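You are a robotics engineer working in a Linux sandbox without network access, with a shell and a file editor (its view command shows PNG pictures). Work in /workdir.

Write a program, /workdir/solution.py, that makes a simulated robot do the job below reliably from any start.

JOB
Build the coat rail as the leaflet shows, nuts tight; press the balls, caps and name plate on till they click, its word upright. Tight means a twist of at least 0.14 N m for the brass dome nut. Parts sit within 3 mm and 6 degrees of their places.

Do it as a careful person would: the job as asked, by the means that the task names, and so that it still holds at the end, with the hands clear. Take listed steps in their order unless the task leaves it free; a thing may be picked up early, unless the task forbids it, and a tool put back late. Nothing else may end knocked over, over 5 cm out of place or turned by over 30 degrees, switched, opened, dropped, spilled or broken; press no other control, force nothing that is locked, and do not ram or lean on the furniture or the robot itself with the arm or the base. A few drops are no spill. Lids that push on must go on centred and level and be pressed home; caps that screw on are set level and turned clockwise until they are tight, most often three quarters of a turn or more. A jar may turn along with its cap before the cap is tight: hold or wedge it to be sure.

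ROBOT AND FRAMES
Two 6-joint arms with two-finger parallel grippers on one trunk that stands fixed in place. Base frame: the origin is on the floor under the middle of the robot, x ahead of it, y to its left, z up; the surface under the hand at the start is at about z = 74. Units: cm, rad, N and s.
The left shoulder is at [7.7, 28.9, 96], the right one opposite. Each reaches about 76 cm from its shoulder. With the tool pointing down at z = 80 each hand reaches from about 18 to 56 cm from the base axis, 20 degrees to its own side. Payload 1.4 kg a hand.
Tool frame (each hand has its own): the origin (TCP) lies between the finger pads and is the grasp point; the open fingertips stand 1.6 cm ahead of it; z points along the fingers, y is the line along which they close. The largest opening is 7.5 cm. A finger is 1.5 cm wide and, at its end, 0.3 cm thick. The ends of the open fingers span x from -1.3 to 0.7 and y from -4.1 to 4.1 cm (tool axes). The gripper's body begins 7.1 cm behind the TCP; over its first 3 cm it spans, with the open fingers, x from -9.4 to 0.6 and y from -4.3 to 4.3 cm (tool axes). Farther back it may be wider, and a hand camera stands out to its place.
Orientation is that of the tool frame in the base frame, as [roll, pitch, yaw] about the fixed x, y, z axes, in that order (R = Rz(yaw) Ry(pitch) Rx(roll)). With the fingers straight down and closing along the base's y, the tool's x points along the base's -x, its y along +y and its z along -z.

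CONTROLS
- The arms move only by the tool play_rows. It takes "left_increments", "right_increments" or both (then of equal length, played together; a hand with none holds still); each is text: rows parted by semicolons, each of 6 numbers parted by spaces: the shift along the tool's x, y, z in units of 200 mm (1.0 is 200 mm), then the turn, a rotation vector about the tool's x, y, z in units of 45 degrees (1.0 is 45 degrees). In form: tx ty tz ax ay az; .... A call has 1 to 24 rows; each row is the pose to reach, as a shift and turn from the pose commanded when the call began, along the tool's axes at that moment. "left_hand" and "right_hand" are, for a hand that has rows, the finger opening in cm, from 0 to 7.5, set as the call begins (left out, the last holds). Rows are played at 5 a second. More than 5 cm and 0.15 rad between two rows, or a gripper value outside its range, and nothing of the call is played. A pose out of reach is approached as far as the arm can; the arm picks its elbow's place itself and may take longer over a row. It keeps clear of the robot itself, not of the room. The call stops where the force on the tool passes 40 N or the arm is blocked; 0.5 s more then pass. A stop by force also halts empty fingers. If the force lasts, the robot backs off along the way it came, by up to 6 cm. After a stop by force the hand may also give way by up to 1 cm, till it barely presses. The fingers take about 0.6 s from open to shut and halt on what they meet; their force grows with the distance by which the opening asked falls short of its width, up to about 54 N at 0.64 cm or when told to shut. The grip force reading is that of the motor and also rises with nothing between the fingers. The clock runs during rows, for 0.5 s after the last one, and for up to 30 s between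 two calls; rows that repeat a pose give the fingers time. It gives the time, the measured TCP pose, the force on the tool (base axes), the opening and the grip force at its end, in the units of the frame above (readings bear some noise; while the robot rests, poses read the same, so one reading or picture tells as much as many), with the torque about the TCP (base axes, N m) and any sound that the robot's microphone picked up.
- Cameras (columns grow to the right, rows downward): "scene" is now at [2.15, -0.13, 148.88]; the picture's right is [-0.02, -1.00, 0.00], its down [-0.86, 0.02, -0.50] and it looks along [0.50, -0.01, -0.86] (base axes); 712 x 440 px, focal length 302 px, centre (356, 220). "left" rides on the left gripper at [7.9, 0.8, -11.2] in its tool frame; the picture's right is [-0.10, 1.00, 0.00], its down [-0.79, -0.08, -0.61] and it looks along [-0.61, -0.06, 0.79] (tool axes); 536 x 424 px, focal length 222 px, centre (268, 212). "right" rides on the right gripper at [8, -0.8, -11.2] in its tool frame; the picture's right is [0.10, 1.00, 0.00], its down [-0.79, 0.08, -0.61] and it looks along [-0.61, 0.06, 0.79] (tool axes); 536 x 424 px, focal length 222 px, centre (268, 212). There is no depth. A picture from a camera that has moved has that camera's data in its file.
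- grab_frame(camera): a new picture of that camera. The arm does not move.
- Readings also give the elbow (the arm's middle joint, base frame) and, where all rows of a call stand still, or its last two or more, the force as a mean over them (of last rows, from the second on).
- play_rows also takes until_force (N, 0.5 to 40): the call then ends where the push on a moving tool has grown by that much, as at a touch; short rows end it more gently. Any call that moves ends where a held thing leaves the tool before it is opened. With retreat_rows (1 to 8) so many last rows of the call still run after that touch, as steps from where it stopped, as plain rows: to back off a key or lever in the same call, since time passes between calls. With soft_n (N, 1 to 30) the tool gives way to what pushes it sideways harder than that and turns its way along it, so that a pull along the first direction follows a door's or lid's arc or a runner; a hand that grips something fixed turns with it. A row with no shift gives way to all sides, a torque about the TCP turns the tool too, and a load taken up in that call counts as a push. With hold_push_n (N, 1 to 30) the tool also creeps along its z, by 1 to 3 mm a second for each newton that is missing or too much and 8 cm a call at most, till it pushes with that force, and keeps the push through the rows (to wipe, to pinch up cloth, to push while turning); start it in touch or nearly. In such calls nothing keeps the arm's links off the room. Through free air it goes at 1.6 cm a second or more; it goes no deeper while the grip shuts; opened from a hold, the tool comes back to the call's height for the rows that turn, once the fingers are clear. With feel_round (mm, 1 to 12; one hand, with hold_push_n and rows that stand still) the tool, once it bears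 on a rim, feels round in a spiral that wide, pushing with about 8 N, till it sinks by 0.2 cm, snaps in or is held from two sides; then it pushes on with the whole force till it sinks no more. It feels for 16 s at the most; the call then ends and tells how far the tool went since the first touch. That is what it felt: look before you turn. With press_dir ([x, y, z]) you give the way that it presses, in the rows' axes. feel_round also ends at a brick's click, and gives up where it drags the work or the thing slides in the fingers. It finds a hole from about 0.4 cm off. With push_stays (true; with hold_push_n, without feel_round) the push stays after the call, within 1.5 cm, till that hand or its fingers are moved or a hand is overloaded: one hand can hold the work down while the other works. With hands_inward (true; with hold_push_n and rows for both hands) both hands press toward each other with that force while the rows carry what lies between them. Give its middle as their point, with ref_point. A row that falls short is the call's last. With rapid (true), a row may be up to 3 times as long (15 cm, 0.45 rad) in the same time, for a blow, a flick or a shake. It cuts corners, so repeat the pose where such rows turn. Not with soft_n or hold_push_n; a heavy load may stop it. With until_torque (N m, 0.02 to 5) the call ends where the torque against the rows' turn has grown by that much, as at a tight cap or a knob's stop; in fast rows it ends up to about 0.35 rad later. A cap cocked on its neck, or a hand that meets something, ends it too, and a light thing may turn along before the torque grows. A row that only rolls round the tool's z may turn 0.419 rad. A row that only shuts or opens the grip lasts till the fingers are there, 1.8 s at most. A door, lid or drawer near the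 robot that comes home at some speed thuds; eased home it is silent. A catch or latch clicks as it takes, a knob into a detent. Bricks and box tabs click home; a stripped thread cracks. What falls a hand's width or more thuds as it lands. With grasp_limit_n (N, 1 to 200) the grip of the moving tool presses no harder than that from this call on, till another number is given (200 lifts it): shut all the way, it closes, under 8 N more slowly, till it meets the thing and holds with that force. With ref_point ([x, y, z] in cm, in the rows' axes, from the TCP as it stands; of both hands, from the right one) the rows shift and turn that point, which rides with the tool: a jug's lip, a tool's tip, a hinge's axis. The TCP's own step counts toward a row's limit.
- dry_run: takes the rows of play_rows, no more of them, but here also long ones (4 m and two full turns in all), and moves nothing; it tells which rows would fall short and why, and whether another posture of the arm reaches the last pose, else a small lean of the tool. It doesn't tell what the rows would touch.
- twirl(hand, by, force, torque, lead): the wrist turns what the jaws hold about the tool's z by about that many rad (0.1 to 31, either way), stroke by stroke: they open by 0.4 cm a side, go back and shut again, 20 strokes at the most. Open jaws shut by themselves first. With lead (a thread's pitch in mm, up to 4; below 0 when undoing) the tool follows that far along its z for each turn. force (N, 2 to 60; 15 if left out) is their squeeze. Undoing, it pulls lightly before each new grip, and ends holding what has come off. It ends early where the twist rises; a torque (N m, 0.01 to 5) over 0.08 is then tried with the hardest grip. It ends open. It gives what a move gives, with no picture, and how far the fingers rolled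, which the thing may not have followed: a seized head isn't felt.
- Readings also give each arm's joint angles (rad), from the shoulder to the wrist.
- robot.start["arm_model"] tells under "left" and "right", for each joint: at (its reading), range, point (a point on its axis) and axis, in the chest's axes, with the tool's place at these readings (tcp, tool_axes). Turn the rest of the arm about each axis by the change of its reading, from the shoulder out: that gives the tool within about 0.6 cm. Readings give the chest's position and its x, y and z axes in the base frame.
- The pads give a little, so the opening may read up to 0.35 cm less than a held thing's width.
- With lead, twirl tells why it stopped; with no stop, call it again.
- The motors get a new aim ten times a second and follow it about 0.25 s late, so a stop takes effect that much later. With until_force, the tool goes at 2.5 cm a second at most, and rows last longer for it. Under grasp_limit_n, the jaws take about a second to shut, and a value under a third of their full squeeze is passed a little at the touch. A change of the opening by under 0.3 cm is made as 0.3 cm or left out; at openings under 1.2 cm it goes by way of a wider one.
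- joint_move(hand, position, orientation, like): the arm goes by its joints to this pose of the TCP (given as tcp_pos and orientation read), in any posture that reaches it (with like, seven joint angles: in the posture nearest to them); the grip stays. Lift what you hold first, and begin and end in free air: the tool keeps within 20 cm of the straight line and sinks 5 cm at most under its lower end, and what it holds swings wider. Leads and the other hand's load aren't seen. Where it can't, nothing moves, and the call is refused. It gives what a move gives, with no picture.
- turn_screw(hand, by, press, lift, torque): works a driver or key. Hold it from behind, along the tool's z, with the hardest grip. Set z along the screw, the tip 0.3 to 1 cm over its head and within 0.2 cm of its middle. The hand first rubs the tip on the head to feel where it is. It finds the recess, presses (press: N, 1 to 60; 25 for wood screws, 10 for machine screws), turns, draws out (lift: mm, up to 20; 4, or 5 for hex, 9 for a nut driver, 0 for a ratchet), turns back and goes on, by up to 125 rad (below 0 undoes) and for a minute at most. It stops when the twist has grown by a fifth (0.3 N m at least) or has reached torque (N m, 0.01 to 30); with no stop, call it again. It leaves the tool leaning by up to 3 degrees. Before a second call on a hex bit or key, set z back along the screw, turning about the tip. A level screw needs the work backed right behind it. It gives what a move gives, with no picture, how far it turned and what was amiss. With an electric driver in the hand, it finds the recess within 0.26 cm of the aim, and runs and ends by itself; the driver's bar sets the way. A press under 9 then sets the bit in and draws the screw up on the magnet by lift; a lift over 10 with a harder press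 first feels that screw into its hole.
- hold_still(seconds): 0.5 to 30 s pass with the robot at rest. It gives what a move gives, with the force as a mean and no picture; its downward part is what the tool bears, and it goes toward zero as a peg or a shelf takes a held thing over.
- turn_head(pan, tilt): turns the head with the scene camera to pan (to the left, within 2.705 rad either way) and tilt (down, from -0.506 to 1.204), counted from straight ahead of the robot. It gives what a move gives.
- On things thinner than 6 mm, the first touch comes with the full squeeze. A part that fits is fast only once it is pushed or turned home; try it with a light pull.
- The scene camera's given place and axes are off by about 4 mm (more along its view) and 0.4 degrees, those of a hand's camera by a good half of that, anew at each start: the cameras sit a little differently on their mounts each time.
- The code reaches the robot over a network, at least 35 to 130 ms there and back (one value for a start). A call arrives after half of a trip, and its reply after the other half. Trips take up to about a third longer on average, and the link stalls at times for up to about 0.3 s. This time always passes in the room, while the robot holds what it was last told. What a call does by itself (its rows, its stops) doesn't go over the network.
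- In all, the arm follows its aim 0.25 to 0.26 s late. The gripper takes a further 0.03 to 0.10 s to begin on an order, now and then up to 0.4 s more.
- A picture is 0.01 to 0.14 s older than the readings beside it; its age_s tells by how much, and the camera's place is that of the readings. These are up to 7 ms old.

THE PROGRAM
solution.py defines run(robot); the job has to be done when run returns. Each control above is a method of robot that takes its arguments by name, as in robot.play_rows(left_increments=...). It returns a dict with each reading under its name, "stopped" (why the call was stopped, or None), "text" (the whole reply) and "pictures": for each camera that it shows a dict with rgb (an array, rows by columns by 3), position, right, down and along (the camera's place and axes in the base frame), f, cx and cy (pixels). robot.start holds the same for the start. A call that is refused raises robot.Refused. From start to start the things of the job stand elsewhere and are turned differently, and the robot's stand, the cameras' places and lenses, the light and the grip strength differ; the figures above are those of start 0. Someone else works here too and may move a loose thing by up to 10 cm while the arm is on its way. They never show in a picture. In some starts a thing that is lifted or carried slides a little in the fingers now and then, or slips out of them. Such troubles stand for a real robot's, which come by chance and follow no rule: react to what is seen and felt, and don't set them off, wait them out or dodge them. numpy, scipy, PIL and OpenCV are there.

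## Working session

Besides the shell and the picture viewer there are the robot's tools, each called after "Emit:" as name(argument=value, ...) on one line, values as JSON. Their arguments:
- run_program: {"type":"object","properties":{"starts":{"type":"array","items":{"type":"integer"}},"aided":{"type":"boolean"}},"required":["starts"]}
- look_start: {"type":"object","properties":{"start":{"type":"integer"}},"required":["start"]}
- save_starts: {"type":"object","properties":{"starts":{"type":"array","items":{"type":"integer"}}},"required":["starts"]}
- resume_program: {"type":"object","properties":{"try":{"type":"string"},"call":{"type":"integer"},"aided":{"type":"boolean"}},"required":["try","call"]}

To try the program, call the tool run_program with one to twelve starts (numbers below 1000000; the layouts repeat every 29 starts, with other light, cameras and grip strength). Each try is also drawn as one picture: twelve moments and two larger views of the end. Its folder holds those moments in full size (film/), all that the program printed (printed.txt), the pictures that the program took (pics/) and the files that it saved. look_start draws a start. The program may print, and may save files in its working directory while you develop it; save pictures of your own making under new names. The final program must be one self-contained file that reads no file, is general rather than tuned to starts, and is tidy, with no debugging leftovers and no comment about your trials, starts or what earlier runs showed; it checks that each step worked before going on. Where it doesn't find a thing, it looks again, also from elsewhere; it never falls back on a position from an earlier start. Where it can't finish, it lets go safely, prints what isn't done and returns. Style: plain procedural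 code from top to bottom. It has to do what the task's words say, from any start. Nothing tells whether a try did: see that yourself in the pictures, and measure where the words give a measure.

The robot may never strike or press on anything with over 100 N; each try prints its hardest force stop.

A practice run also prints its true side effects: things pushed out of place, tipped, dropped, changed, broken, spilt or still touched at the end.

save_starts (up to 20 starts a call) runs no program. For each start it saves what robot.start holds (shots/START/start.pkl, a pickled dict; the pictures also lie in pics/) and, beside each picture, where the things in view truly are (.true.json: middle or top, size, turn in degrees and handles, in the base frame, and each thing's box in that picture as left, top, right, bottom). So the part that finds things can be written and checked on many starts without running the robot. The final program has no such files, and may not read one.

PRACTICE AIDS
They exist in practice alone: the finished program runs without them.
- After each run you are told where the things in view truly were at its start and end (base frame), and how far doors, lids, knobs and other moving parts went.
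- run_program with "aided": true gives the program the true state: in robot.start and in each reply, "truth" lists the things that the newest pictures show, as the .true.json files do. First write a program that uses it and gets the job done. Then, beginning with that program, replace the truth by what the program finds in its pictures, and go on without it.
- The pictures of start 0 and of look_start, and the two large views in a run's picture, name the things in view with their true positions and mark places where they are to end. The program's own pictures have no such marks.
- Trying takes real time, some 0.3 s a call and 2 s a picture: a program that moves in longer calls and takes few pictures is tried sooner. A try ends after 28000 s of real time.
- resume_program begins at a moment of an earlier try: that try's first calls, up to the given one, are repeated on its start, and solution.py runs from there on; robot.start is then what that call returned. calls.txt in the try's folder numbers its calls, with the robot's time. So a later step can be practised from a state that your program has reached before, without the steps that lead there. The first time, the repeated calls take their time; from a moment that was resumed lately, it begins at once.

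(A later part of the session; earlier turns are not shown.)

```bash
cd /workdir/dev; cat m1_base.py m1b_shapes.py
```

```text
"""Builds the coat rail: back plates, hooks, nuts, balls, caps and name plate.

The arms' readings are off by millimetres and degrees, so the program first
calibrates both arms from their own cameras.  Every part is then found with
the head camera, measured with a hand camera just before it is taken, turned
upright on the table where need be, fitted by feel and checked by sight.
Lengths are in cm, angles in rad, forces in N.
"""
from types import SimpleNamespace

import cv2
import numpy as np
from scipy import sparse
from scipy.optimize import least_squares, minimize
from scipy.spatial.transform import Rotation

cv2.setNumThreads(1)

# Everything that the program knows about the robot and the table.
W = SimpleNamespace()

TABLE = 74.0
UP = np.array([0.0, 0.0, 1.0])
SIDE = {"left": 1, "right": -1}


class Trouble(Exception):
    """A step did not work."""


# ---------------------------------------------------------------- geometry

def rot(axis, angle):
    """Rotation matrices about a coordinate axis."""
    angle = np.asarray(angle, float)
    i, j = (axis + 1) % 3, (axis + 2) % 3
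    m = np.zeros(angle.shape + (3, 3))
    m[..., axis, axis] = 1
    m[..., i, i] = m[..., j, j] = np.cos(angle)
    m[..., j, i] = np.sin(angle)
    m[..., i, j] = -m[..., j, i]
    return m


def turn(vector):
    return Rotation.from_rotvec(vector).as_matrix()


def turn_of(matrix):
    return Rotation.from_matrix(matrix).as_rotvec()


def pose(position=(0, 0, 0), axes=np.eye(3)):
    """4 x 4 poses from positions and axes (either may be a stack)."""
    position, axes = np.asarray(position, float), np.asarray(axes, float)
    t = np.zeros(np.broadcast_shapes(position.shape[:-1], axes.shape[:-2]) + (4, 4))
    t[..., :3, :3], t[..., :3, 3], t[..., 3, 3] = axes, position, 1
    return t


def inverse(t):
    axes = np.swapaxes(t[..., :3, :3], -1, -2)
    return pose(-(axes @ t[..., :3, 3:])[..., 0], axes)


def apply(t, points):
    """Points of a pose's own frame, in the outer frame."""
    points = np.asarray(points, float)
    if points.ndim == 1:
        return t[..., :3, :3] @ points + t[..., :3, 3]
    return points @ np.swapaxes(t[..., :3, :3], -1, -2) + t[..., None, :3, 3]


def shifted(t, by):
    """A pose moved along the base axes."""
    return pose(t[..., :3, 3] + by, t[..., :3, :3])


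def unit(v):
    return v / (np.linalg.norm(v, axis=-1, keepdims=True) + 1e-12)


def wrap(angle):
    return (angle + np.pi) % (2 * np.pi) - np.pi


def yaw_of(t):
    return np.arctan2(t[..., 1, 0], t[..., 0, 0])


def pointing(yaw, pitch=0.0, lean=0.0):
    """Tool axes: fingers down, facing yaw, pitched that way and leant sideways."""
    return rot(2, yaw) @ rot(1, -np.asarray(pitch)) @ rot(0, lean) @ np.diag([-1.0, 1, -1])


# -------------------------------------------------------------- kinematics
# Joints: azimuth, shoulder, elbow, wrist pitch, wrist lean, wrist roll.

UPPER_ARM, FOREARM, WRIST, HAND = 26.4, np.array([-6, 0, 24.5]), 7.4, np.array([4.4, 0, 16.63])
STRAIGHT = np.arctan2(-FOREARM[0], FOREARM[2])
LOWEST = np.array([-2.4, -0.7, 0.52, -1.5, -1.2, -2.0])
HIGHEST = np.array([2.4, 1.9, 2.5, 1.5, 1.2, 2.0])
# Where a hand's camera sits in the tool frame, before calibration.
MOUNT = {"left": pose([7.95, 0.78, -11.21], turn([-0.4965, -0.548, 1.6012])),
         "right": pose([7.95, -0.78, -11.21], turn([-0.533, -0.4838, 1.415]))}


def arm_base(hand):
    return np.array([6.0, 30.0 * SIDE[hand], 96.0])


def forward(hand, q):
    axes = rot(2, q[..., 0])
    p = arm_base(hand) + axes @ [2.0, 0, 0]
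    for joint, link in ((1, UPPER_ARM * UP), (2, FOREARM), (3, WRIST * UP)):
        axes = axes @ rot(1, q[..., joint])
        p = p + axes @ link
    axes = axes @ rot(0, q[..., 4]) @ rot(2, q[..., 5])
    return pose(p + axes @ HAND, axes)


def backward(hand, t):
    """Joint angles for tool poses; the elbow reads 0 where they are out of reach."""
    w = apply(t, -HAND) - arm_base(hand)
    azimuth = np.arctan2(w[..., 1], w[..., 0])
    m = rot(2, -azimuth) @ t[..., :3, :3]
    pitch = np.arctan2(m[..., 0, 2], m[..., 2, 2]) % (2 * np.pi)
    x = np.hypot(w[..., 0], w[..., 1]) - 2 - WRIST * np.sin(pitch)
    z = w[..., 2] - WRIST * np.cos(pitch)
    fore = np.linalg.norm(FOREARM)
    cosine = (x * x + z * z - UPPER_ARM ** 2 - fore ** 2) / (2 * UPPER_ARM * fore)
    bend = np.arccos(np.clip(cosine, -1, 1))
    shoulder = np.arctan2(x, z) - np.arctan2(fore * np.sin(bend), UPPER_ARM + fore * np.cos(bend))
    elbow = bend + STRAIGHT
    return np.stack([azimuth, shoulder, np.where(cosine < 1, elbow, 0), pitch - shoulder - elbow,
                     -np.arcsin(np.clip(m[..., 1, 2], -1, 1)),
                     np.arctan2(m[..., 1, 0], m[..., 1, 1])], -1)


def sag(q):
    """How far the links hang beyond their motors under their own weight."""
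    upper, fore, wrist = np.moveaxis(np.cumsum(q[..., 1:4], -1), -1, 0)
    ahead = (rot(1, wrist) @ rot(0, q[..., 4]))[..., 2]
    load4 = 0.73 * np.sin(wrist) + 0.71 * ahead[..., 0]
    load3 = load4 + 4.57 * np.sin(fore) - 1.12 * np.cos(fore)
    load = np.stack([0 * upper, load3 + 7.75 * np.sin(upper), load3, load4,
                     -0.71 * ahead[..., 1] * np.cos(wrist), 0 * upper], -1)
    return np.radians(load * [0, 0.04, 0.045, 0.31, 0.57, 0]
                      + np.tanh(20 * load) * [0, 0.18, 0.08, 0.105, 0.055, 0])


def offset(errors):
    """How far an arm seems shifted as a whole.

    An arm's errors are 6 joint offsets, the shift and turn of its camera, and
    the shift and tilt of its base.  The readings make up for the shift that
    the joint offsets give the tool in a middling posture."""
    made_up = [[0, 8, 30.4, 24, 0, 0], [-36, 0, 0, 0, 16.6, -4.4], [0, 34, 20, -4.4, 0, 0]] @ errors[:6]
    return made_up + errors[12:15] + [0.15, 0, -0.13]


def footing(hand, errors):
    tilt = rot(0, errors[15]) @ rot(1, errors[16] - 0.012)
    return pose(arm_base(hand) + offset(errors), tilt) @ pose(-arm_base(hand))


def folded(q, errors, undo=False):
    """Joint angles with the elbow bent by what the offset takes from the reach, the more so the straighter it is."""
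    lack = (offset(errors) @ rot(2, q[..., 0])[..., :1])[..., 0] ** 2 / 51.6 ** 2
    bend = q[..., 2] - STRAIGHT
    share = np.sin(bend / 2) ** 2 + 1e-9
    if undo:
        root = np.sqrt(np.maximum((share + lack) ** 2 - 4 * lack, 0))
        share = (share + lack + root) / 2 * (root > 0.7 * np.sqrt(lack)) * (bend > 0)
    else:
        share = np.minimum(share + lack / share - lack, 1)
    return q + (2 * np.arcsin(np.sqrt(share)) - bend)[..., None] * [0, -0.49, 1, -0.51, 0, 0]


def true_pose(hand, q, errors=None):
    """The tool's true pose at these motor angles."""
    errors = W.errors[hand] if errors is None else errors
    q = folded(q, errors) + errors[:6]
    return footing(hand, errors) @ forward(hand, q + sag(q))


def mount(hand, errors=None):
    errors = W.errors[hand] if errors is None else errors
    return shifted(MOUNT[hand] @ pose(axes=turn(errors[9:12])), errors[6:9])


def motors_for(hand, t):
    errors = W.errors[hand]
    q = backward(hand, inverse(footing(hand, errors)) @ t)
    return folded(q - sag(q) - errors[:6], errors, undo=True)


def joint_room(q):
    """The least distance of the joints from their ends; below 0 is out of reach."""
    return np.minimum(q - LOWEST, HIGHEST - q).min(-1)


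def read_pose(hand):
    axes = Rotation.from_euler("xyz", W.reply[hand + "_orientation"]).as_matrix()
    return pose(W.reply[hand + "_tcp_pos"], axes)


def motors(hand):
    return backward(hand, read_pose(hand))


def tool(hand):
    return true_pose(hand, motors(hand))


def force(hand):
    return np.array(W.reply[hand + "_contact_force"], float)


def gap(hand):
    return W.reply[hand + "_finger_gap"]


# ------------------------------------------------------------------ motion

def steps_between(poses):
    """Shift and turn from each pose of a path to the next."""
    shift = np.linalg.norm(np.diff(poses[:, :3, 3], axis=0), axis=1)
    return shift, Rotation.from_matrix((inverse(poses[:-1]) @ poses[1:])[:, :3, :3]).magnitude()


def line(start, end, step=1.0, swing=0.1):
    """Poses on the straight way from one to the other, without the first."""
    shift, spin = end[:3, 3] - start[:3, 3], turn_of(end[:3, :3] @ start[:3, :3].T)
    n = int(max(np.linalg.norm(shift) / step, np.linalg.norm(spin) / swing) + 0.999) or 1
    part = np.arange(1, n + 1)[:, None] / n
    return pose(start[:3, 3] + part * shift, turn(part * spin) @ start[:3, :3])


def play(hand, path, opening=None, free=True, **options):
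    """Plays true tool poses as rows.  Returns whether all of them were played.

    W.aim holds the pose that the motors were last told.  After a move through
    free air it is drawn toward the reading, so that repeating a pose closes in
    on it."""
    rows = forward(hand, motors_for(hand, np.asarray(path)))
    shift, spin = steps_between(np.concatenate([W.aim[hand][None], rows]))
    most = 0.44 if options.get("rapid") else 0.145
    if shift.max() > 4.8 or spin.max() > most:
        ends = zip([W.aim[hand]] + list(rows), rows)
        rows = np.concatenate([line(a, b, 4.8, most) for a, b in ends])
    if opening is not None:
        options[hand + "_hand"] = float(np.clip(opening, 0, 7.5))
    for first in range(0, len(rows), 24):
        batch = rows[first:first + 24]
        local = inverse(W.aim[hand]) @ batch
        numbers = np.c_[local[:, :3, 3] / 20, turn_of(local[:, :3, :3]) / (np.pi / 4)]
        options[hand + "_increments"] = ";".join(" ".join("%.5f" % x for x in row) for row in numbers)
        W.reply = W.robot.play_rows(**options)
        options.pop(hand + "_hand", None)
        W.snapped |= "snap" in W.reply["text"] or "click" in W.reply["text"]
        if W.reply["stopped"] or "out of reach" in W.reply["text"]:
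            W.aim[hand] = read_pose(hand)
            return False
        W.aim[hand] = batch[-1]
    if free:
        reading = read_pose(hand)
        spin = turn_of(reading[:3, :3] @ W.aim[hand][:3, :3].T)
        W.aim[hand] = pose((W.aim[hand][:3, 3] + reading[:3, 3]) / 2, turn(spin / 2) @ W.aim[hand][:3, :3])
    return True


def aimed(hand):
    """The true pose that the hand was last sent to."""
    return true_pose(hand, backward(hand, W.aim[hand]))


def settle(hand, target, within=0.06, point=(0, 0, 0), tries=6):
    """Repeats a pose in free air till a point of the tool rests that near its place."""
    for _ in range(tries):
        if np.linalg.norm((apply(tool(hand), point) - apply(target, point)) * [1, 1, 0.6]) < within:
            break
        play(hand, [target])


def parking(hand):
    """A pose that leaves the head's view free.  A wall stands close on the right."""
    yaw, out = (1.6, 32) if hand == "left" else (-0.45, 22)
    return pose(arm_base(hand) + rot(2, yaw) @ [out, 0, 2], pointing(yaw, 0.1))


def begin(robot):
    W.robot, W.reply = robot, robot.start
    W.errors = {hand: np.zeros(17) for hand in SIDE}
    W.aim = {hand: read_pose(hand) for hand in SIDE}
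    W.head_error = np.zeros(6)
    W.parts, W.fitted, W.held, W.working = [], [], None, None
    # Whether the part of the present step has gone on, whether it snapped, and where it was last lost.
    W.fast, W.snapped, W.lost = False, False, None
    # What was taken for a part from afar, but was none.
    W.mirages = []
    # After a mishap, choices are varied at random by this whim.
    W.rng, W.whim = np.random.default_rng(0), 0.0


# ------------------------------------------------------------------ shapes
# A shape is a list of convex pieces, each given by its corners.

def lathe(profile, at=(0, 0, 0), n=20):
    """A round piece from its (radius, height) profile."""
    around = np.linspace(0, 2 * np.pi, n, endpoint=False)
    return np.array([(r * np.cos(a), r * np.sin(a), z) for r, z in profile for a in around]) + at


def slab(half_x, half_y, low, high, radius=0.0, at=(0, 0, 0)):
    """A box whose upright edges are rounded."""
    corner = lathe([(radius, low), (radius, high)], n=16 if radius else 1)
    return np.concatenate([corner + [sx * (half_x - radius), sy * (half_y - radius), 0]
                           for sx in (1, -1) for sy in (1, -1)]) + at


def tube(spine, radius):
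    """Pieces of a round rod that bends in the xz plane."""
    spine = np.asarray(spine, float)
    along = np.gradient(spine, axis=0)
    rings = [lathe([(radius, 0)], n=12) @ rot(1, np.arctan2(d[0], d[2])).T + p for p, d in zip(spine, along)]
    return [np.r_[a, b] for a, b in zip(rings, rings[1:])]


# A finger, level by level from its tip: z, least x, its thickness there, and that at its other edge.
FINGER = np.array([[1.6, -0.9, 0.2, 0.2], [1.2, -1.3, 0.27, 0.27], [0, -2.2, 0.5, 0.5], [-1.2, -3.2, 0.8, 0.9],
                   [-2.6, -4.5, 1.15, 1.5], [-3.8, -6.0, 1.5, 2.2], [-4.8, -8.0, 1.8, 2.8], [-5.5, -9.4, 2.0, 3.2],
                   [-7.0, -9.4, 2.0, 3.2]])
FINGER_EDGE = 0.7


def finger_shape(opening):
    levels = [np.array([(x, opening / 2 + y, z) for x in (least, FINGER_EDGE) for y in (0, thick)])
              for z, least, _, thick in FINGER]
    return [np.r_[a, b] * [1, side, 1] for a, b in zip(levels, levels[1:]) for side in (1, -1)]


# Every part's frame has its origin on the underside, and in the finished rail
# the rail's axes: x away from the robot, y along the rail, z up.
HOOK_TIP = np.array([-4.28, 0, 6.0])
HOOK_SPINE = [(-4.05, 0, 0.58), (-4.85, 0, 0.58), (-5.46, 0, 0.85), (-6.04, 0, 1.6), (-6.23, 0, 2.5),
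              (-6.0, 0, 3.4), (-5.38, 0, 4.1), (-4.58, 0, 4.8), (-4.28, 0, 5.45)]
HOOK_PIN = lathe([(0.25, 0), (0.25, 0.75)], HOOK_TIP)
# The round parts' profiles, and the radii of the hole and of the flat ring on their undersides.
ROUND = {"nut": [(1, 0), (1.05, 0.1), (1.05, 1.05), (0.95, 1.31), (0.63, 1.6), (0.3, 1.7)],
         "ball": [(0.7, 0), (0.98, 0.25), (1.1, 0.6), (1.1, 1.36), (0.96, 1.73), (0.55, 2.02)],
         "cap": [(1.03, 0), (1.03, 0.92), (0.8, 1.18)]}
UNDERSIDES = {"nut": (0.29, 0.5, 0.8), "ball": (0.29, 0.5, 0.55), "cap": (0.62, 0.76, 0.88)}
SHAPES = {
    "plate": [slab(3.88, 1.69, 0, 0.4, 0.7)],
    "hook": [slab(3.24, 0.9, 0, 0.43, 0.55, (-1.75, 0, 0)), *tube(HOOK_SPINE, 0.46),
             lathe([(0.46, -0.6), (0.6, -0.15), (0.6, 0)], HOOK_TIP)],
    "name": [slab(1.3, 2.77, 0, 1.0)],
    **{kind: [lathe(profile)] for kind, profile in ROUND.items()}}
MIDDLE = {kind: (np.concatenate(shape).min(0) + np.concatenate(shape).max(0)) / 2 for kind, shape in SHAPES.items()}
# The ways in which a part lies still, the upright one first.
RESTS = {"plate": [np.eye(3)],
         "hook": [np.eye(3), rot(0, 1.65), rot(0, -1.65)],
         "name": [np.eye(3), rot(1, np.pi), rot(1, np.pi / 2), rot(1, -np.pi / 2)],
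         **{kind: [np.eye(3), rot(1, np.pi / 2), rot(1, -np.pi / 2), rot(1, np.pi)] for kind in ROUND}}

# The frames of the fixtures lie in the middle of their tops.
RAIL_TOP, STATIONS, SCREWS = 76.6, (14.5, 6.5, -6.5, -14.5), (19.22, -19.22)
STUD_X, PIN_X, SCREW_X = 1.71, -0.69, -0.09
STUD = lathe([(0.29, 0), (0.29, 1.38), (0.21, 1.48)])
PIN = lathe([(0.21, 0), (0.21, 0.88), (0.13, 0.98)])
SCREW = lathe([(0.52, 0), (0.52, 0.41)])
CLIP = slab(0.55, 1.94, 0, 0.3)
STEEL = ([STUD + [STUD_X, y, 0] for y in STATIONS] + [PIN + [PIN_X, y, 0] for y in STATIONS]
         + [SCREW + [SCREW_X, y, 0] for y in SCREWS] + [CLIP + [SCREW_X, 0, 0]])
# Half sizes of the table top, the rail's jig, the plates' rack and the caps' peg board.
TOP, JIG, RACK, BOARD = (41.5, 80.0), (6.7, 23.0), (4.0, 14.7), (10.65, 8.05)
FIXTURES = {
    "table": [slab(*TOP, -9, 0), slab(90, 5, -9, 90, at=(0, -85.5, 0))],
    "rail": [slab(5, 21.15, -3, 0), slab(*JIG, -3, -2), slab(4, 22.8, -3, -0.6),
             *(slab(6.7, 3.5, -3, -0.6, at=(0, y, 0)) for y in (16.9, -16.9)), *STEEL],
    "rack": [slab(*RACK, -1, 0), *(slab(0.38, 14.5, -1, 0.9, at=(x, 0, 0)) for x in (2.45, -2.45))],
    "board": [slab(*BOARD, -1, 0), *(slab(0.6, 0.6, -1, 1.0, at=(5.35 * x, 5.35 * y, 0))
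                                     for x in (-1.5, -0.5, 0.5, 1.5) for y in (-1, 0, 1))]}
# The leaflet leans back from its lower edge.
SHEET = np.array([[0, 21, 0], [0, -21, 0], [14.85, -21, 25.7], [14.85, 21, 25.7]])
# The platform that the arms stand on, the robot's column and the arms' bases, in the base frame.
BODY = [slab(12.9, 43.9, 78.2, 86.8, at=(5, 0, 0)), slab(10, 10, 0, 150),
        *(slab(7, 7, 86, 103, at=(6, y, 0)) for y in (30, -30))]
```

```bash
cd /workdir/dev; cat m90_plan.py m91_handle.py
```

```text
# ------------------------------------------------------------------- grips

# In the tool frame: where the pads meet a part, the fingers' corners, and spheres
# at the gripper's body and camera, which are the first to touch a floor.
PAD = np.array([-0.1, 0, 1.05])
TIPS = np.array([[0.7, 0, 1.6], [-0.9, 0, 1.6], [-1.3, 0, 1.2]])
BULK = np.array([[-9.4, 4.3, -5.5, 0.5], [-9.4, -4.3, -5.5, 0.5], [8.4, 0, -11.6, 2.4]])
# The turns about its own axis that leave a part as it is, clockwise.
TURNS = {"plate": pose(axes=rot(2, [0, np.pi])), "hook": pose()[None], "name": pose()[None],
         **{kind: pose(axes=rot(2, -np.radians(np.arange(0, 360, 10)))) for kind in ROUND}}


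def tip_height(t):
    return apply(t, TIPS)[..., 2].min(-1)


def level_grip(t, floor):
    """Whether the fingers close level and the rest of the hand stays above a floor."""
    return ((apply(t, BULK[:, :3])[..., 2] - BULK[:, 3]).min(-1) > floor) & (np.abs(t[..., 2, 1]) < 0.2)


def grips_on(kind, contact, width, yaws, pitches, low=0.2, cost=0.0, final=True, slant=0.0):
    """Grips round a point of a part, with the fingers at least low above whatever side it rests on."""
    yaw, pitch = (np.radians(angles).ravel() for angles in np.meshgrid(yaws, pitches))
    t = pose(contact, rot(1, slant) @ pointing(yaw, pitch)) @ pose(-PAD)
    for rest in RESTS[kind]:
        lying = resting(kind, rest, np.zeros(3)) @ t
        rise = np.maximum(low - tip_height(lying), 0)
        t = shifted(t, np.outer(rise * level_grip(lying, -rise), rest[2]))
    grips = np.recarray(len(t), [("pose", float, (4, 4)), ("width", float), ("cost", float), ("final", bool)])
    grips.pose, grips.width, grips.cost = t, width, cost + 0.5 * np.minimum(np.abs(pitch - 0.2), 1)
    grips.final = final & level_grip(t, 0)
    return grips


def all_grips():
    steep, all_round, sideways = np.arange(-30, 51, 10), np.arange(-170, 181, 10), np.r_[-140:-39:10, 60:141:10]
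    collar = grips_on("hook", HOOK_TIP - [0, 0, 0.2], 1.2, np.arange(0, 360, 22.5), np.arange(-30, 81, 10), 0.1, 1, False)
    grips = {
        "plate": [grips_on("plate", [x, 0, 0.2], 3.36, [0], steep, low, abs(x) + cost)
                  for x in (0, -1, 1) for low, cost in ((-0.25, 0), (-0.03, 2.5))],
        "hook": [grips_on("hook", [-1.9, 0, 0.2], 1.8, [0, 180], steep, -0.03),
                 collar[clearance(collar.pose, hand_balls(1.9), boxes_of(SHAPES["hook"], pose(), 0.9)) > 0.1],
                 grips_on("hook", HOOK_TIP + [0, 0, 0.1], 1.2, [90, 270], sideways, 0.1, 1, False),
                 *(grips_on("hook", HOOK_SPINE[i], 0.95, [90, 270], sideways, 0.1, 2, False, slant) for i, slant in ((6, 0.8), (2, -0.9)))],
        "nut": [grips_on("nut", [0, 0, 0.65], 2.14, [0], all_round)],
        "ball": [grips_on("ball", [0, 0, 0.85], 2.2, [0], all_round, 0.25)],
        "cap": [grips_on("cap", [0, 0, 0.5], 2.05, [0], all_round)],
        "name": [grips_on("name", [0, 0, 0.5], 5.54, [0, 180], all_round),
                 grips_on("name", [0, 0, 0.5], 2.6, [90, 270], steep)]}
    return {kind: np.concatenate(sets).view(np.recarray) for kind, sets in grips.items()}


GRIPS = all_grips()
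CRAMPED = 8


def hand_room(tools, opening, boxes, heights=(0.3,), stride=1):
    """How clear the hand is at these heights above tool poses, with a margin round its bulk."""
    balls = hand_balls(opening)[::-stride]
    balls[:, 3] += 0.5 * ramp(balls[:, 2], -1, -10)
    return np.concatenate([clearance(shifted(tools[i:i + 400, None], np.outer(heights, UP)), balls, boxes, 0.6).min(1)
                           for i in range(0, len(tools), 400)])


def effort(hand, tools, widths, boxes, possible=True, rough=False):
    """How awkward it is to grip at these tool poses: above CRAMPED the fingers may scrape, infinite cannot be done."""
    cost = np.where(np.broadcast_to(possible, tools.shape[:-2]), 0.0, np.inf)
    for height in (0, 2.5):
        which = np.isfinite(cost)
        room = reach_room(hand, shifted(tools[which], height * UP))
        cost[which] += np.where(room > (0.005 if W.held else 0.04), 0.7 * ramp(room, 0.4, 0), np.inf)
    for width in np.unique(widths):
        which = np.isfinite(cost) & (widths == width)
        if which.any():
            loose = hand_room(tools[which], width + 1.6, boxes, stride=3 if rough else 1)
            tight = loose if rough else hand_room(tools[which], width + 0.7, boxes, (0.3, 1.2, 2.4))
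            scrape = np.where(tight > (0.12 if rough else -0.4), CRAMPED + 40 * (0.12 - tight), np.inf)
            cost[which] += 2 * ramp(loose, 0.25, -0.2) + np.where(tight > 0.12, 0, scrape)
    return cost


def opening_for(t, width, boxes):
    """How wide to open the fingers round a part at this tool pose."""
    for spare, margin in ((1.5, 0.18), (0.85, 0.05)):
        if hand_room(t[None], width + spare, boxes, (0.3, 1.2, 2.4))[0] > margin:
            return width + spare
    return width + 0.5


def over(floor, tools):
    """Tool poses raised as far as their fingers would reach below a floor, and by how much."""
    rise = np.maximum(floor - tip_height(tools), 0)
    return shifted(tools, rise[..., None] * UP), rise


def free_strokes(cost):
    """For each turn of a hand about a nut, how many steps it can go on clockwise, and the cost of such strokes."""
    ahead = np.array([np.roll(cost, -i, -1) for i in range(19)])
    steps = 4 + np.cumprod(ahead[5:] < CRAMPED, 0).sum(0)
    return steps, ahead[:5].max(0) + 20 / steps


def seat_effort(hand, kind, seat, grips, boxes):
    """The costs of fitting a part, for each grip and each turn of the part."""
    tools = over(seat[2, 3], (seat @ TURNS[kind])[None] @ grips.pose[:, None])[0]
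    cost = effort(hand, tools, grips.width[:, None], boxes, grips.final[:, None])
    return free_strokes(cost)[1] if kind == "nut" else cost


def put_effort(hand, places, grips, boxes, rough=False):
    """The tool poses and costs of putting a part on the table, and how far it is left to drop."""
    tools, drop = over(TABLE, places[..., None, :, :] @ grips.pose)
    possible = (drop < 0.33) & level_grip(tools, TABLE) if rough else (drop < 1) & level_grip(tools, TABLE - 1)
    return tools, effort(hand, tools, grips.width, boxes, possible, rough) + 3 * drop + 10 * ramp(drop, 0.33, 1), drop


def free_spots(kind, boxes):
    """Well spread places on the table that have room for a part, and how crowded they are."""
    size = np.linalg.norm((np.concatenate(SHAPES[kind]) - MIDDLE[kind])[:, :2], axis=1).max()
    spots = level_grid(pose([44, 0, TABLE]), 21, 66, 1.5).reshape(-1, 3)
    distance = np.hypot(spots[:, 0] - 6, np.abs(spots[:, 1]) - 30)
    spots = spots[on_table(spots, size + 3) & (distance < 56)]
    room = clearance(pose(spots + 0.3 * UP), np.zeros((1, 4)), boxes[1:], size + 6) - size
    liking, chosen = room - 0.03 * np.abs(spots[:, 1]) - 0.05 * spots[:, 0] + W.rng.random(len(room)) * W.whim, []
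    liking[room < 1.5] = -np.inf
    while np.isfinite(liking.max()) and len(chosen) < 30:
        chosen.append(liking.argmax())
        spacing = 5 if abs(spots[chosen[-1], 1]) < 15 else 9
        liking[np.linalg.norm(spots - spots[chosen[-1]], axis=1) < spacing] = -np.inf
    return spots[chosen], ramp(room[chosen], 6, 1)


def staging(part, to_seat, boxes):
    """Ways of putting a part down to take it anew, till it is in a grip that suits its seat.

    Returns the poses on the table, the cost from each on, and the cost from each hand and grip on."""
    kind, grips = part.kind, GRIPS[part.kind]
    overturned = part.pose[2, 2] < 0.4
    rests = np.array(RESTS[kind] if overturned else RESTS[kind][:1])
    leans = np.array([0, 0.22, -0.22] if overturned and kind not in ("plate", "hook") else [0])
    axes = rot(2, np.radians(np.arange(0, 360, 30))) @ rot(1, leans)[:, None] @ rests[:, None, None]
    spots, crowding = free_spots(kind, boxes)
    places = resting(kind, axes, spots[:, None, None, None])
    # The axes are hand, spot, rest, lean, yaw and grip.
    put, drop = map(np.array, zip(*[put_effort(hand, places, grips, boxes, True)[1:] for hand in SIDE]))
    take = np.where(drop < 0.06, put + grips.cost, np.inf)[:, :, :, :1]
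    to_put = np.full(to_seat.shape, np.inf)
    for _ in range(4):
        onward = np.where(rests[:, 2:, 2] > 0.9, np.minimum(to_seat, to_put)[:, None], to_put[:, None])
        rest_of_way = (take + onward[:, None, :, None, None]).min((0, 5))
        if kind in ROUND:
            standing = np.abs(rests[:, 2, 2]) > 0.9
            rest_of_way[:, standing] = rest_of_way[:, standing].min(-1, keepdims=True)
        rest_of_way = rest_of_way + 2.5 + crowding[:, None, None, None] + 3 * np.abs(leans)[:, None]
        to_put = (put + rest_of_way[..., None]).min((1, 2, 3, 4))
    return places.reshape(-1, 4, 4), rest_of_way.ravel(), to_put


def stands_level(part):
    """Whether a part is upright on something flat, and so fit to go straight to its seat."""
    middle = middle_of(part)
    return (part.pose[2, 2] > 0.993 and abs(part.pose[2, 3] - floor_under(part.kind, middle)) < 0.45
            and (part.kind == "plate" or not within(middle, W.rack, np.add(RACK, 0.8))))


def is_on(part, seat):
    """Whether a part lies on its seat, though maybe not yet fast."""
    off = inverse(seat) @ part.pose
    turned = abs(wrap(yaw_of(off) * len(TURNS[part.kind]))) / len(TURNS[part.kind])
    height = 0.45 if part.kind in ("plate", "hook") else 0.9
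    return np.hypot(*off[:2, 3]) < 0.6 and abs(off[2, 3]) < height and off[2, 2] > 0.985 and turned < 0.15


def take_effort(part, hands, boxes):
    """The tool poses and costs of taking a part, for each hand, each turn of the part and each grip."""
    kind, grips = part.kind, GRIPS[part.kind]
    lowest = apply(part.pose, np.concatenate(SHAPES[kind]))[:, 2].min()
    lying = shifted(part.pose, np.clip(floor_under(kind, middle_of(part)) - lowest, 0, 0.3) * UP)
    tools = (lying @ TURNS[kind])[:, None] @ grips.pose
    boxes = boxes + (boxes_of(SHAPES[kind], lying, 0.9) if kind == "hook" else [])
    cost = np.array([effort(hand, tools, grips.width, boxes, level_grip(tools, TABLE) & (hand in hands)) for hand in SIDE])
    return tools, cost + grips.cost + 4 * np.abs(tools[..., 2, 1])


def in_the_way(part):
    """The loose parts that lie on a part, or else those that keep the fingers from it."""
    others = [one for one in without(W.parts, part) if np.linalg.norm(middle_of(one) - middle_of(part)) < 25]
    if part.kind in ("plate", "name"):
        riders = [one for one in others if one.kind in ROUND and middle_of(one)[2] > middle_of(part)[2] + 0.2
                  and within(middle_of(one), part.pose, SHAPES[part.kind][0].max(0)[:2] + 0.85)]
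        if riders:
            return riders
    now = take_effort(part, SIDE, obstacles(part))[1].min()
    if now < CRAMPED:
        return []
    tools, free = take_effort(part, SIDE, fixed_boxes())
    _, turned, grip = np.unravel_index(free.argmin(), free.shape)
    return [one for one in others if free.min() + 4 < now and hand_room(
        tools[turned, grip][None], GRIPS[part.kind].width[grip] + 0.7, part_boxes([one]), (0.3, 1.2, 2.4))[0] < 0.12]


def plan(part, seat, hands):
    """The best way to take a part with one of these hands; with no seat it is only to be put aside.

    The plan's places are None if the part can go straight to its seat."""
    kind, grips, boxes = part.kind, GRIPS[part.kind], obstacles(part)
    tools, take = take_effort(part, hands, boxes)
    take += W.rng.random(take.shape) * W.whim
    if not np.isfinite(take).any():
        return None
    to_seat, total = np.zeros((2, len(grips))), np.full(take.shape, np.inf)
    if seat is not None:
        to_seat = np.array([seat_effort(hand, kind, seat, grips, boxes).min(1) for hand in SIDE])
        total = take + to_seat[:, None] if stands_level(part) or is_on(part, seat) else total
    places = onward = None
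    if not total.min() < take.min() + to_seat.min() + 2.5:
        *ways, to_put = staging(part, to_seat, boxes)
        if (take + to_put[:, None]).min() < total.min():
            total, (places, onward) = take + to_put[:, None], ways
    if not np.isfinite(total.min()):
        return None
    hand, turned, grip = np.unravel_index(total.argmin(), total.shape)
    return SimpleNamespace(hand=list(SIDE)[hand], pose=part.pose @ TURNS[kind][turned], grip=grips[grip:grip + 1].copy(),
                           opening=opening_for(tools[turned, grip], grips.width[grip], boxes),
                           places=places, onward=onward, cost=total.min())


# ------------------------------------------------- taking and putting down

def nearest_hand(point):
    return min(SIDE, key=lambda hand: np.linalg.norm(point - arm_base(hand)))


def measure_neighbours(views, part):
    """Measures the small parts near one, and notes those that the head has missed."""
    view = max(views, key=lambda one: unit(one.pose[:3, 3] - middle_of(part))[2])
    taken = 1 - paint(view, [lathe([(6, -1), (6, 1)])], pose(middle_of(part)))
    if material(part) not in ("red", "green", "blue"):
        taken |= paint(view, SHAPES[part.kind], part.pose, 2)
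    known = [one for one in without(W.parts, part) if np.linalg.norm(middle_of(one) - middle_of(part)) < 8]
    for one in known:
        if one.kind in ROUND:
            t, quality = locate(views, one)
            one.pose = t if np.median(quality) > 0.2 else one.pose
        taken |= paint(view, SHAPES[one.kind], one.pose, 2) * (material(one) not in ("red", "green", "blue"))
    for kind in ("nut", "ball"):
        for one in find_all(view, kind, None, taken)[:2]:
            one.pose, quality = locate(views, one)
            note("   neighbour", kind, middle_of(one), one.score, quality)
            if np.sort(quality)[1] > 0.3 and all(np.linalg.norm(middle_of(one) - middle_of(old)) > 1.3 for old in W.parts):
                W.parts.append(one)


def examine(part, hand):
    """Measures a part and its near neighbours with a hand's camera.  It counts as a mirage unless that works."""
    D.tag = "examine"
    W.mirages.append(part)
    views = look_round(hand, middle_of(part), 3)
    t, quality = locate(views, part)
    note("examine", hand, material(part), middle_of(part), "->", apply(t, MIDDLE[part.kind]), "tilt %.0f yaw %.0f" % (np.degrees(np.arccos(min(t[2, 2], 1))), np.degrees(yaw_of(t))), quality); truth(t, part.kind)
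    if np.median(quality) < {"name": 0.5, "plate": 0.15, "hook": 0.15}.get(part.kind, 0.23):
        raise Trouble("a %s is not where it was seen" % part.kind)
    part.pose, part.hand = t, hand
    W.mirages.pop()
    measure_neighbours(views, part)


def confirm(view, kind, colour, seat, spot):
    """Examines what a picture shows of a kind about a spot, till one proves to be such a part.  Returns that."""
    for _ in range(4):
        found = [part for part in find_parts(view) if (part.kind, part.colour) == (kind, colour)
                 and (spot is None or (part.score > 0.45 and np.linalg.norm(middle_of(part) - spot) < 20))]
        if not found:
            break
        part = min(found, key=lambda one: 80 * ramp(one.score, 0.6, 0.4)
                   + np.linalg.norm(middle_of(one) - seat) * (1 + 3 * W.whim * W.rng.random()))
        W.parts = [one for one in W.parts if one.kind != kind or np.linalg.norm(middle_of(one) - middle_of(part)) > 1]
        W.parts.append(part)
        near = np.linalg.norm((middle_of(part) - arm_base(nearest_hand(seat)))[:2]) < 58
        try:
            examine(part, nearest_hand(seat if near else middle_of(part)))
            return part
        except Trouble as trouble:
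            note("MIRAGE", trouble)
            W.parts = without(W.parts, part)
    return None


def find_loose(head_view, kind, colour, seat):
    """Finds and measures a loose part: from the head, or else from above the table, first where one was lost."""
    part = confirm(head_view, kind, colour, seat, None)
    spots = level_grid(W.table @ pose([-13, -4, 0]), 20, 63, 18).reshape(-1, 3)
    for spot in sorted(spots, key=lambda one: np.linalg.norm(one - W.lost)):
        if part is None:
            D.tag = "sweep"
            try:
                view = look_round(nearest_hand(spot), spot + 2 * UP, 1, True)[0]
            except Trouble:
                continue
            part = confirm(view, kind, colour, seat, spot)
    if part is None:
        W.mirages = []
        raise Trouble("no loose %s is to be seen" % kind)
    return part


def as_seen(view, models, t):
    """A known pose as one more picture shows it: the first joint's backlash shifts it sideways."""
    across = rot(2, view.q[0])
    t, quality = fit([view], models, t, [0.04, 0.15, 0.04, 1e-4, 1e-4, 0.003], (5, 3, 2.5), across, 0)
    return t, quality[0]


def holds():
    """Whether the part that was taken is still between the fingers."""
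    return W.held is not None and gap(W.held.hand) > W.held.gap - 0.3


def look_at_held():
    """Takes a picture and measures how the held part sits in the fingers."""
    part = W.held
    view = prepare(grab(part.hand))
    across = rot(2, yaw_of(view.tool @ pose(axes=rot(2, np.pi / 2))) + np.pi / 2)
    spread = [0.06, 0.04, 0.2, 0.01, 0.015 if part.kind in ROUND else 0.04, 1e-4 if part.kind in ROUND else 0.015]
    t, quality = fit([view], outline(part), view.tool @ part.taken, spread, (7, 4, 2.5), across, 0)
    note("   held", across.T @ (t - view.tool @ part.taken)[:3, 3], across.T @ turn_of(t[:3, :3] @ (view.tool @ part.taken)[:3, :3].T), quality, gap(part.hand))
    if not holds() or (quality[0] < 0.12 and part.kind not in ROUND):
        raise Trouble("the %s has slipped" % part.kind)
    part.in_hand = inverse(view.tool) @ t
    view.free &= 1 - paint(view, SHAPES[part.kind], t, 3)
    return view


def lift(hand, by, opening=None):
    """Moves a hand straight up, as far as it reaches."""
    path = line(aimed(hand), shifted(aimed(hand), by * UP), 0.9)
    path = path[np.cumprod(joint_room(motors_for(hand, path)) > 0) > 0]
    return len(path) > 0 and play(hand, path, opening, free=False)


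def let_go(hand):
    """Opens the fingers and lifts them off the held part, which stays where it is."""
    part, W.held = W.held, None
    part.pose = tool(hand) @ part.in_hand
    opening = opening_for(tool(hand), part.grip.width[0], obstacles())
    W.parts.append(part)
    play(hand, [tool(hand)], free=False)
    play(hand, [aimed(hand)], opening, free=False)
    lift(hand, 3)


def grasp(part, way):
    """Closes the fingers on a part."""
    hand, grip, width = way.hand, way.grip.pose[0], way.grip.width[0]
    travel(hand, shifted(way.pose @ grip, 2.3 * UP), way.opening)
    D.tag = "over"
    t, quality = as_seen(prepare(grab(hand)), outline(part), way.pose)
    note("   over", (t - way.pose)[:3, 3], quality)
    if quality < 0.1:
        raise Trouble("a %s has moved" % part.kind)
    target = t @ grip
    before = force(hand)
    if not play(hand, line(aimed(hand), shifted(target, 0.3 * UP), 0.7)) or force(hand)[2] > max(before[2], 0) + 9:
        raise Trouble("the fingers met something")
    play(hand, [target])
    settle(hand, target, 0.1, PAD, 3)
    note("   down", apply(tool(hand), PAD) - apply(target, PAD), force(hand) - before)
    play(hand, [aimed(hand)] * 2, 0, free=False)
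    note("   shut", gap(hand), width)
    if not -0.6 < gap(hand) - width < 0.3:
        play(hand, [aimed(hand)], max(way.opening, gap(hand) + 0.5), free=False)
        raise Trouble("the fingers missed a %s" % part.kind)
    # The fingers draw the part to the middle between them.
    held = inverse(t) @ tool(hand)
    part.taken = part.in_hand = inverse(held @ pose([0, (inverse(held) @ grip)[1, 3], 0]))
    part.hand, part.gap, part.grip = hand, gap(hand), way.grip
    W.held, W.parts = part, without(W.parts, part)


def take_up():
    """Lifts the held part and looks how it hangs."""
    lift(W.held.hand, 3)
    D.tag = "lifted"
    look_at_held()
    W.held.grip.pose = inverse(W.held.in_hand)


def height_over(place):
    return (tool(W.held.hand) @ W.held.in_hand)[2, 3] - place[2, 3]


def lower(place, least, push):
    """Lowers the held part step by step till it meets this force, or is sent to that height over a place.

    Returns its height there, freed of what the arm gives under the force."""
    hand = W.held.hand
    start, free = aimed(hand), [force(hand)[2]]
    for down in np.arange(0.2, height_over(place) - least + 0.1, 0.2):
        if force(hand)[2] > np.clip(np.median(free), 0, 1) + push:
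            break
        free.append(force(hand)[2])
        play(hand, [shifted(start, -down * UP)], free=False)
        note("   lower", down, (tool(hand) @ W.held.in_hand - place)[:3, 3], force(hand))
    return height_over(place) + 0.025 * max(force(hand)[2] - 5, 0)


def put_down(places, onward):
    """Puts the held part on the table in the best of these poses."""
    part, hand = W.held, W.held.hand
    tools, cost, drop = put_effort(hand, places, part.grip, obstacles())
    best = np.argmin(cost[:, 0] + onward)
    if not np.isfinite(cost[best, 0] + onward[best]):
        raise Trouble("there is no room to put a %s down" % part.kind)
    target = tools[best, 0]
    note("   put", places[best, :3, 3], "tilt %.0f" % np.degrees(np.arccos(min(places[best, 2, 2], 1))), cost[best, 0], onward[best], drop[best, 0])
    travel(hand, shifted(target, 2 * UP))
    before = force(hand)
    play(hand, line(aimed(hand), shifted(target, 0.4 * UP), 0.7))
    lower(target @ part.in_hand, -0.4, 4)
    note("   landed", (tool(hand) - target)[:3, 3], force(hand) - before)
    if not holds():
        raise Trouble("the %s has slipped" % part.kind)
    let_go(hand)
    part.pose = places[best]


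def plan_or_askew(part, seat, hands):
    """A plan for a part; a round one that lies too awkwardly is taken as if it stood, to be put aside."""
    way = plan(part, seat, hands)
    if way is None and part.kind in ROUND:
        part.pose = tilted(part.kind, middle_of(part), UP)
        way = plan(part, None, hands)
    return way


def approach(part, seat):
    """A plan for taking a part, made after the hand that is to take it has measured it."""
    way = plan_or_askew(part, seat, SIDE)
    if way is not None and way.hand != part.hand:
        examine(part, way.hand)
        way = plan_or_askew(part, seat, [way.hand])
    if way is None:
        raise Trouble("a %s cannot be gripped" % part.kind)
    note("plan", way.hand, "direct" if way.places is None else "staged", way.cost, way.opening, desc(way.pose @ way.grip.pose[0]), way.grip.width)
    return way


def make_ready(part, seat):
    """Frees a part, and puts it down and takes it anew till it can go straight to its seat.  Returns that last plan."""
    for _ in range(9):
        blockers = in_the_way(part)
        moved = blockers[W.rng.integers(len(blockers))] if blockers else part
        if blockers:
            note("ASIDE", material(moved), middle_of(moved))
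            examine(moved, part.hand)
        way = approach(moved, None if blockers else seat)
        if way.places is None:
            return way
        grasp(moved, way)
        take_up()
        put_down(way.places, way.onward)
        way = plan(part, seat, SIDE)
        examine(part, way.hand if way else part.hand)
    raise Trouble("a %s cannot be turned upright" % part.kind)
```

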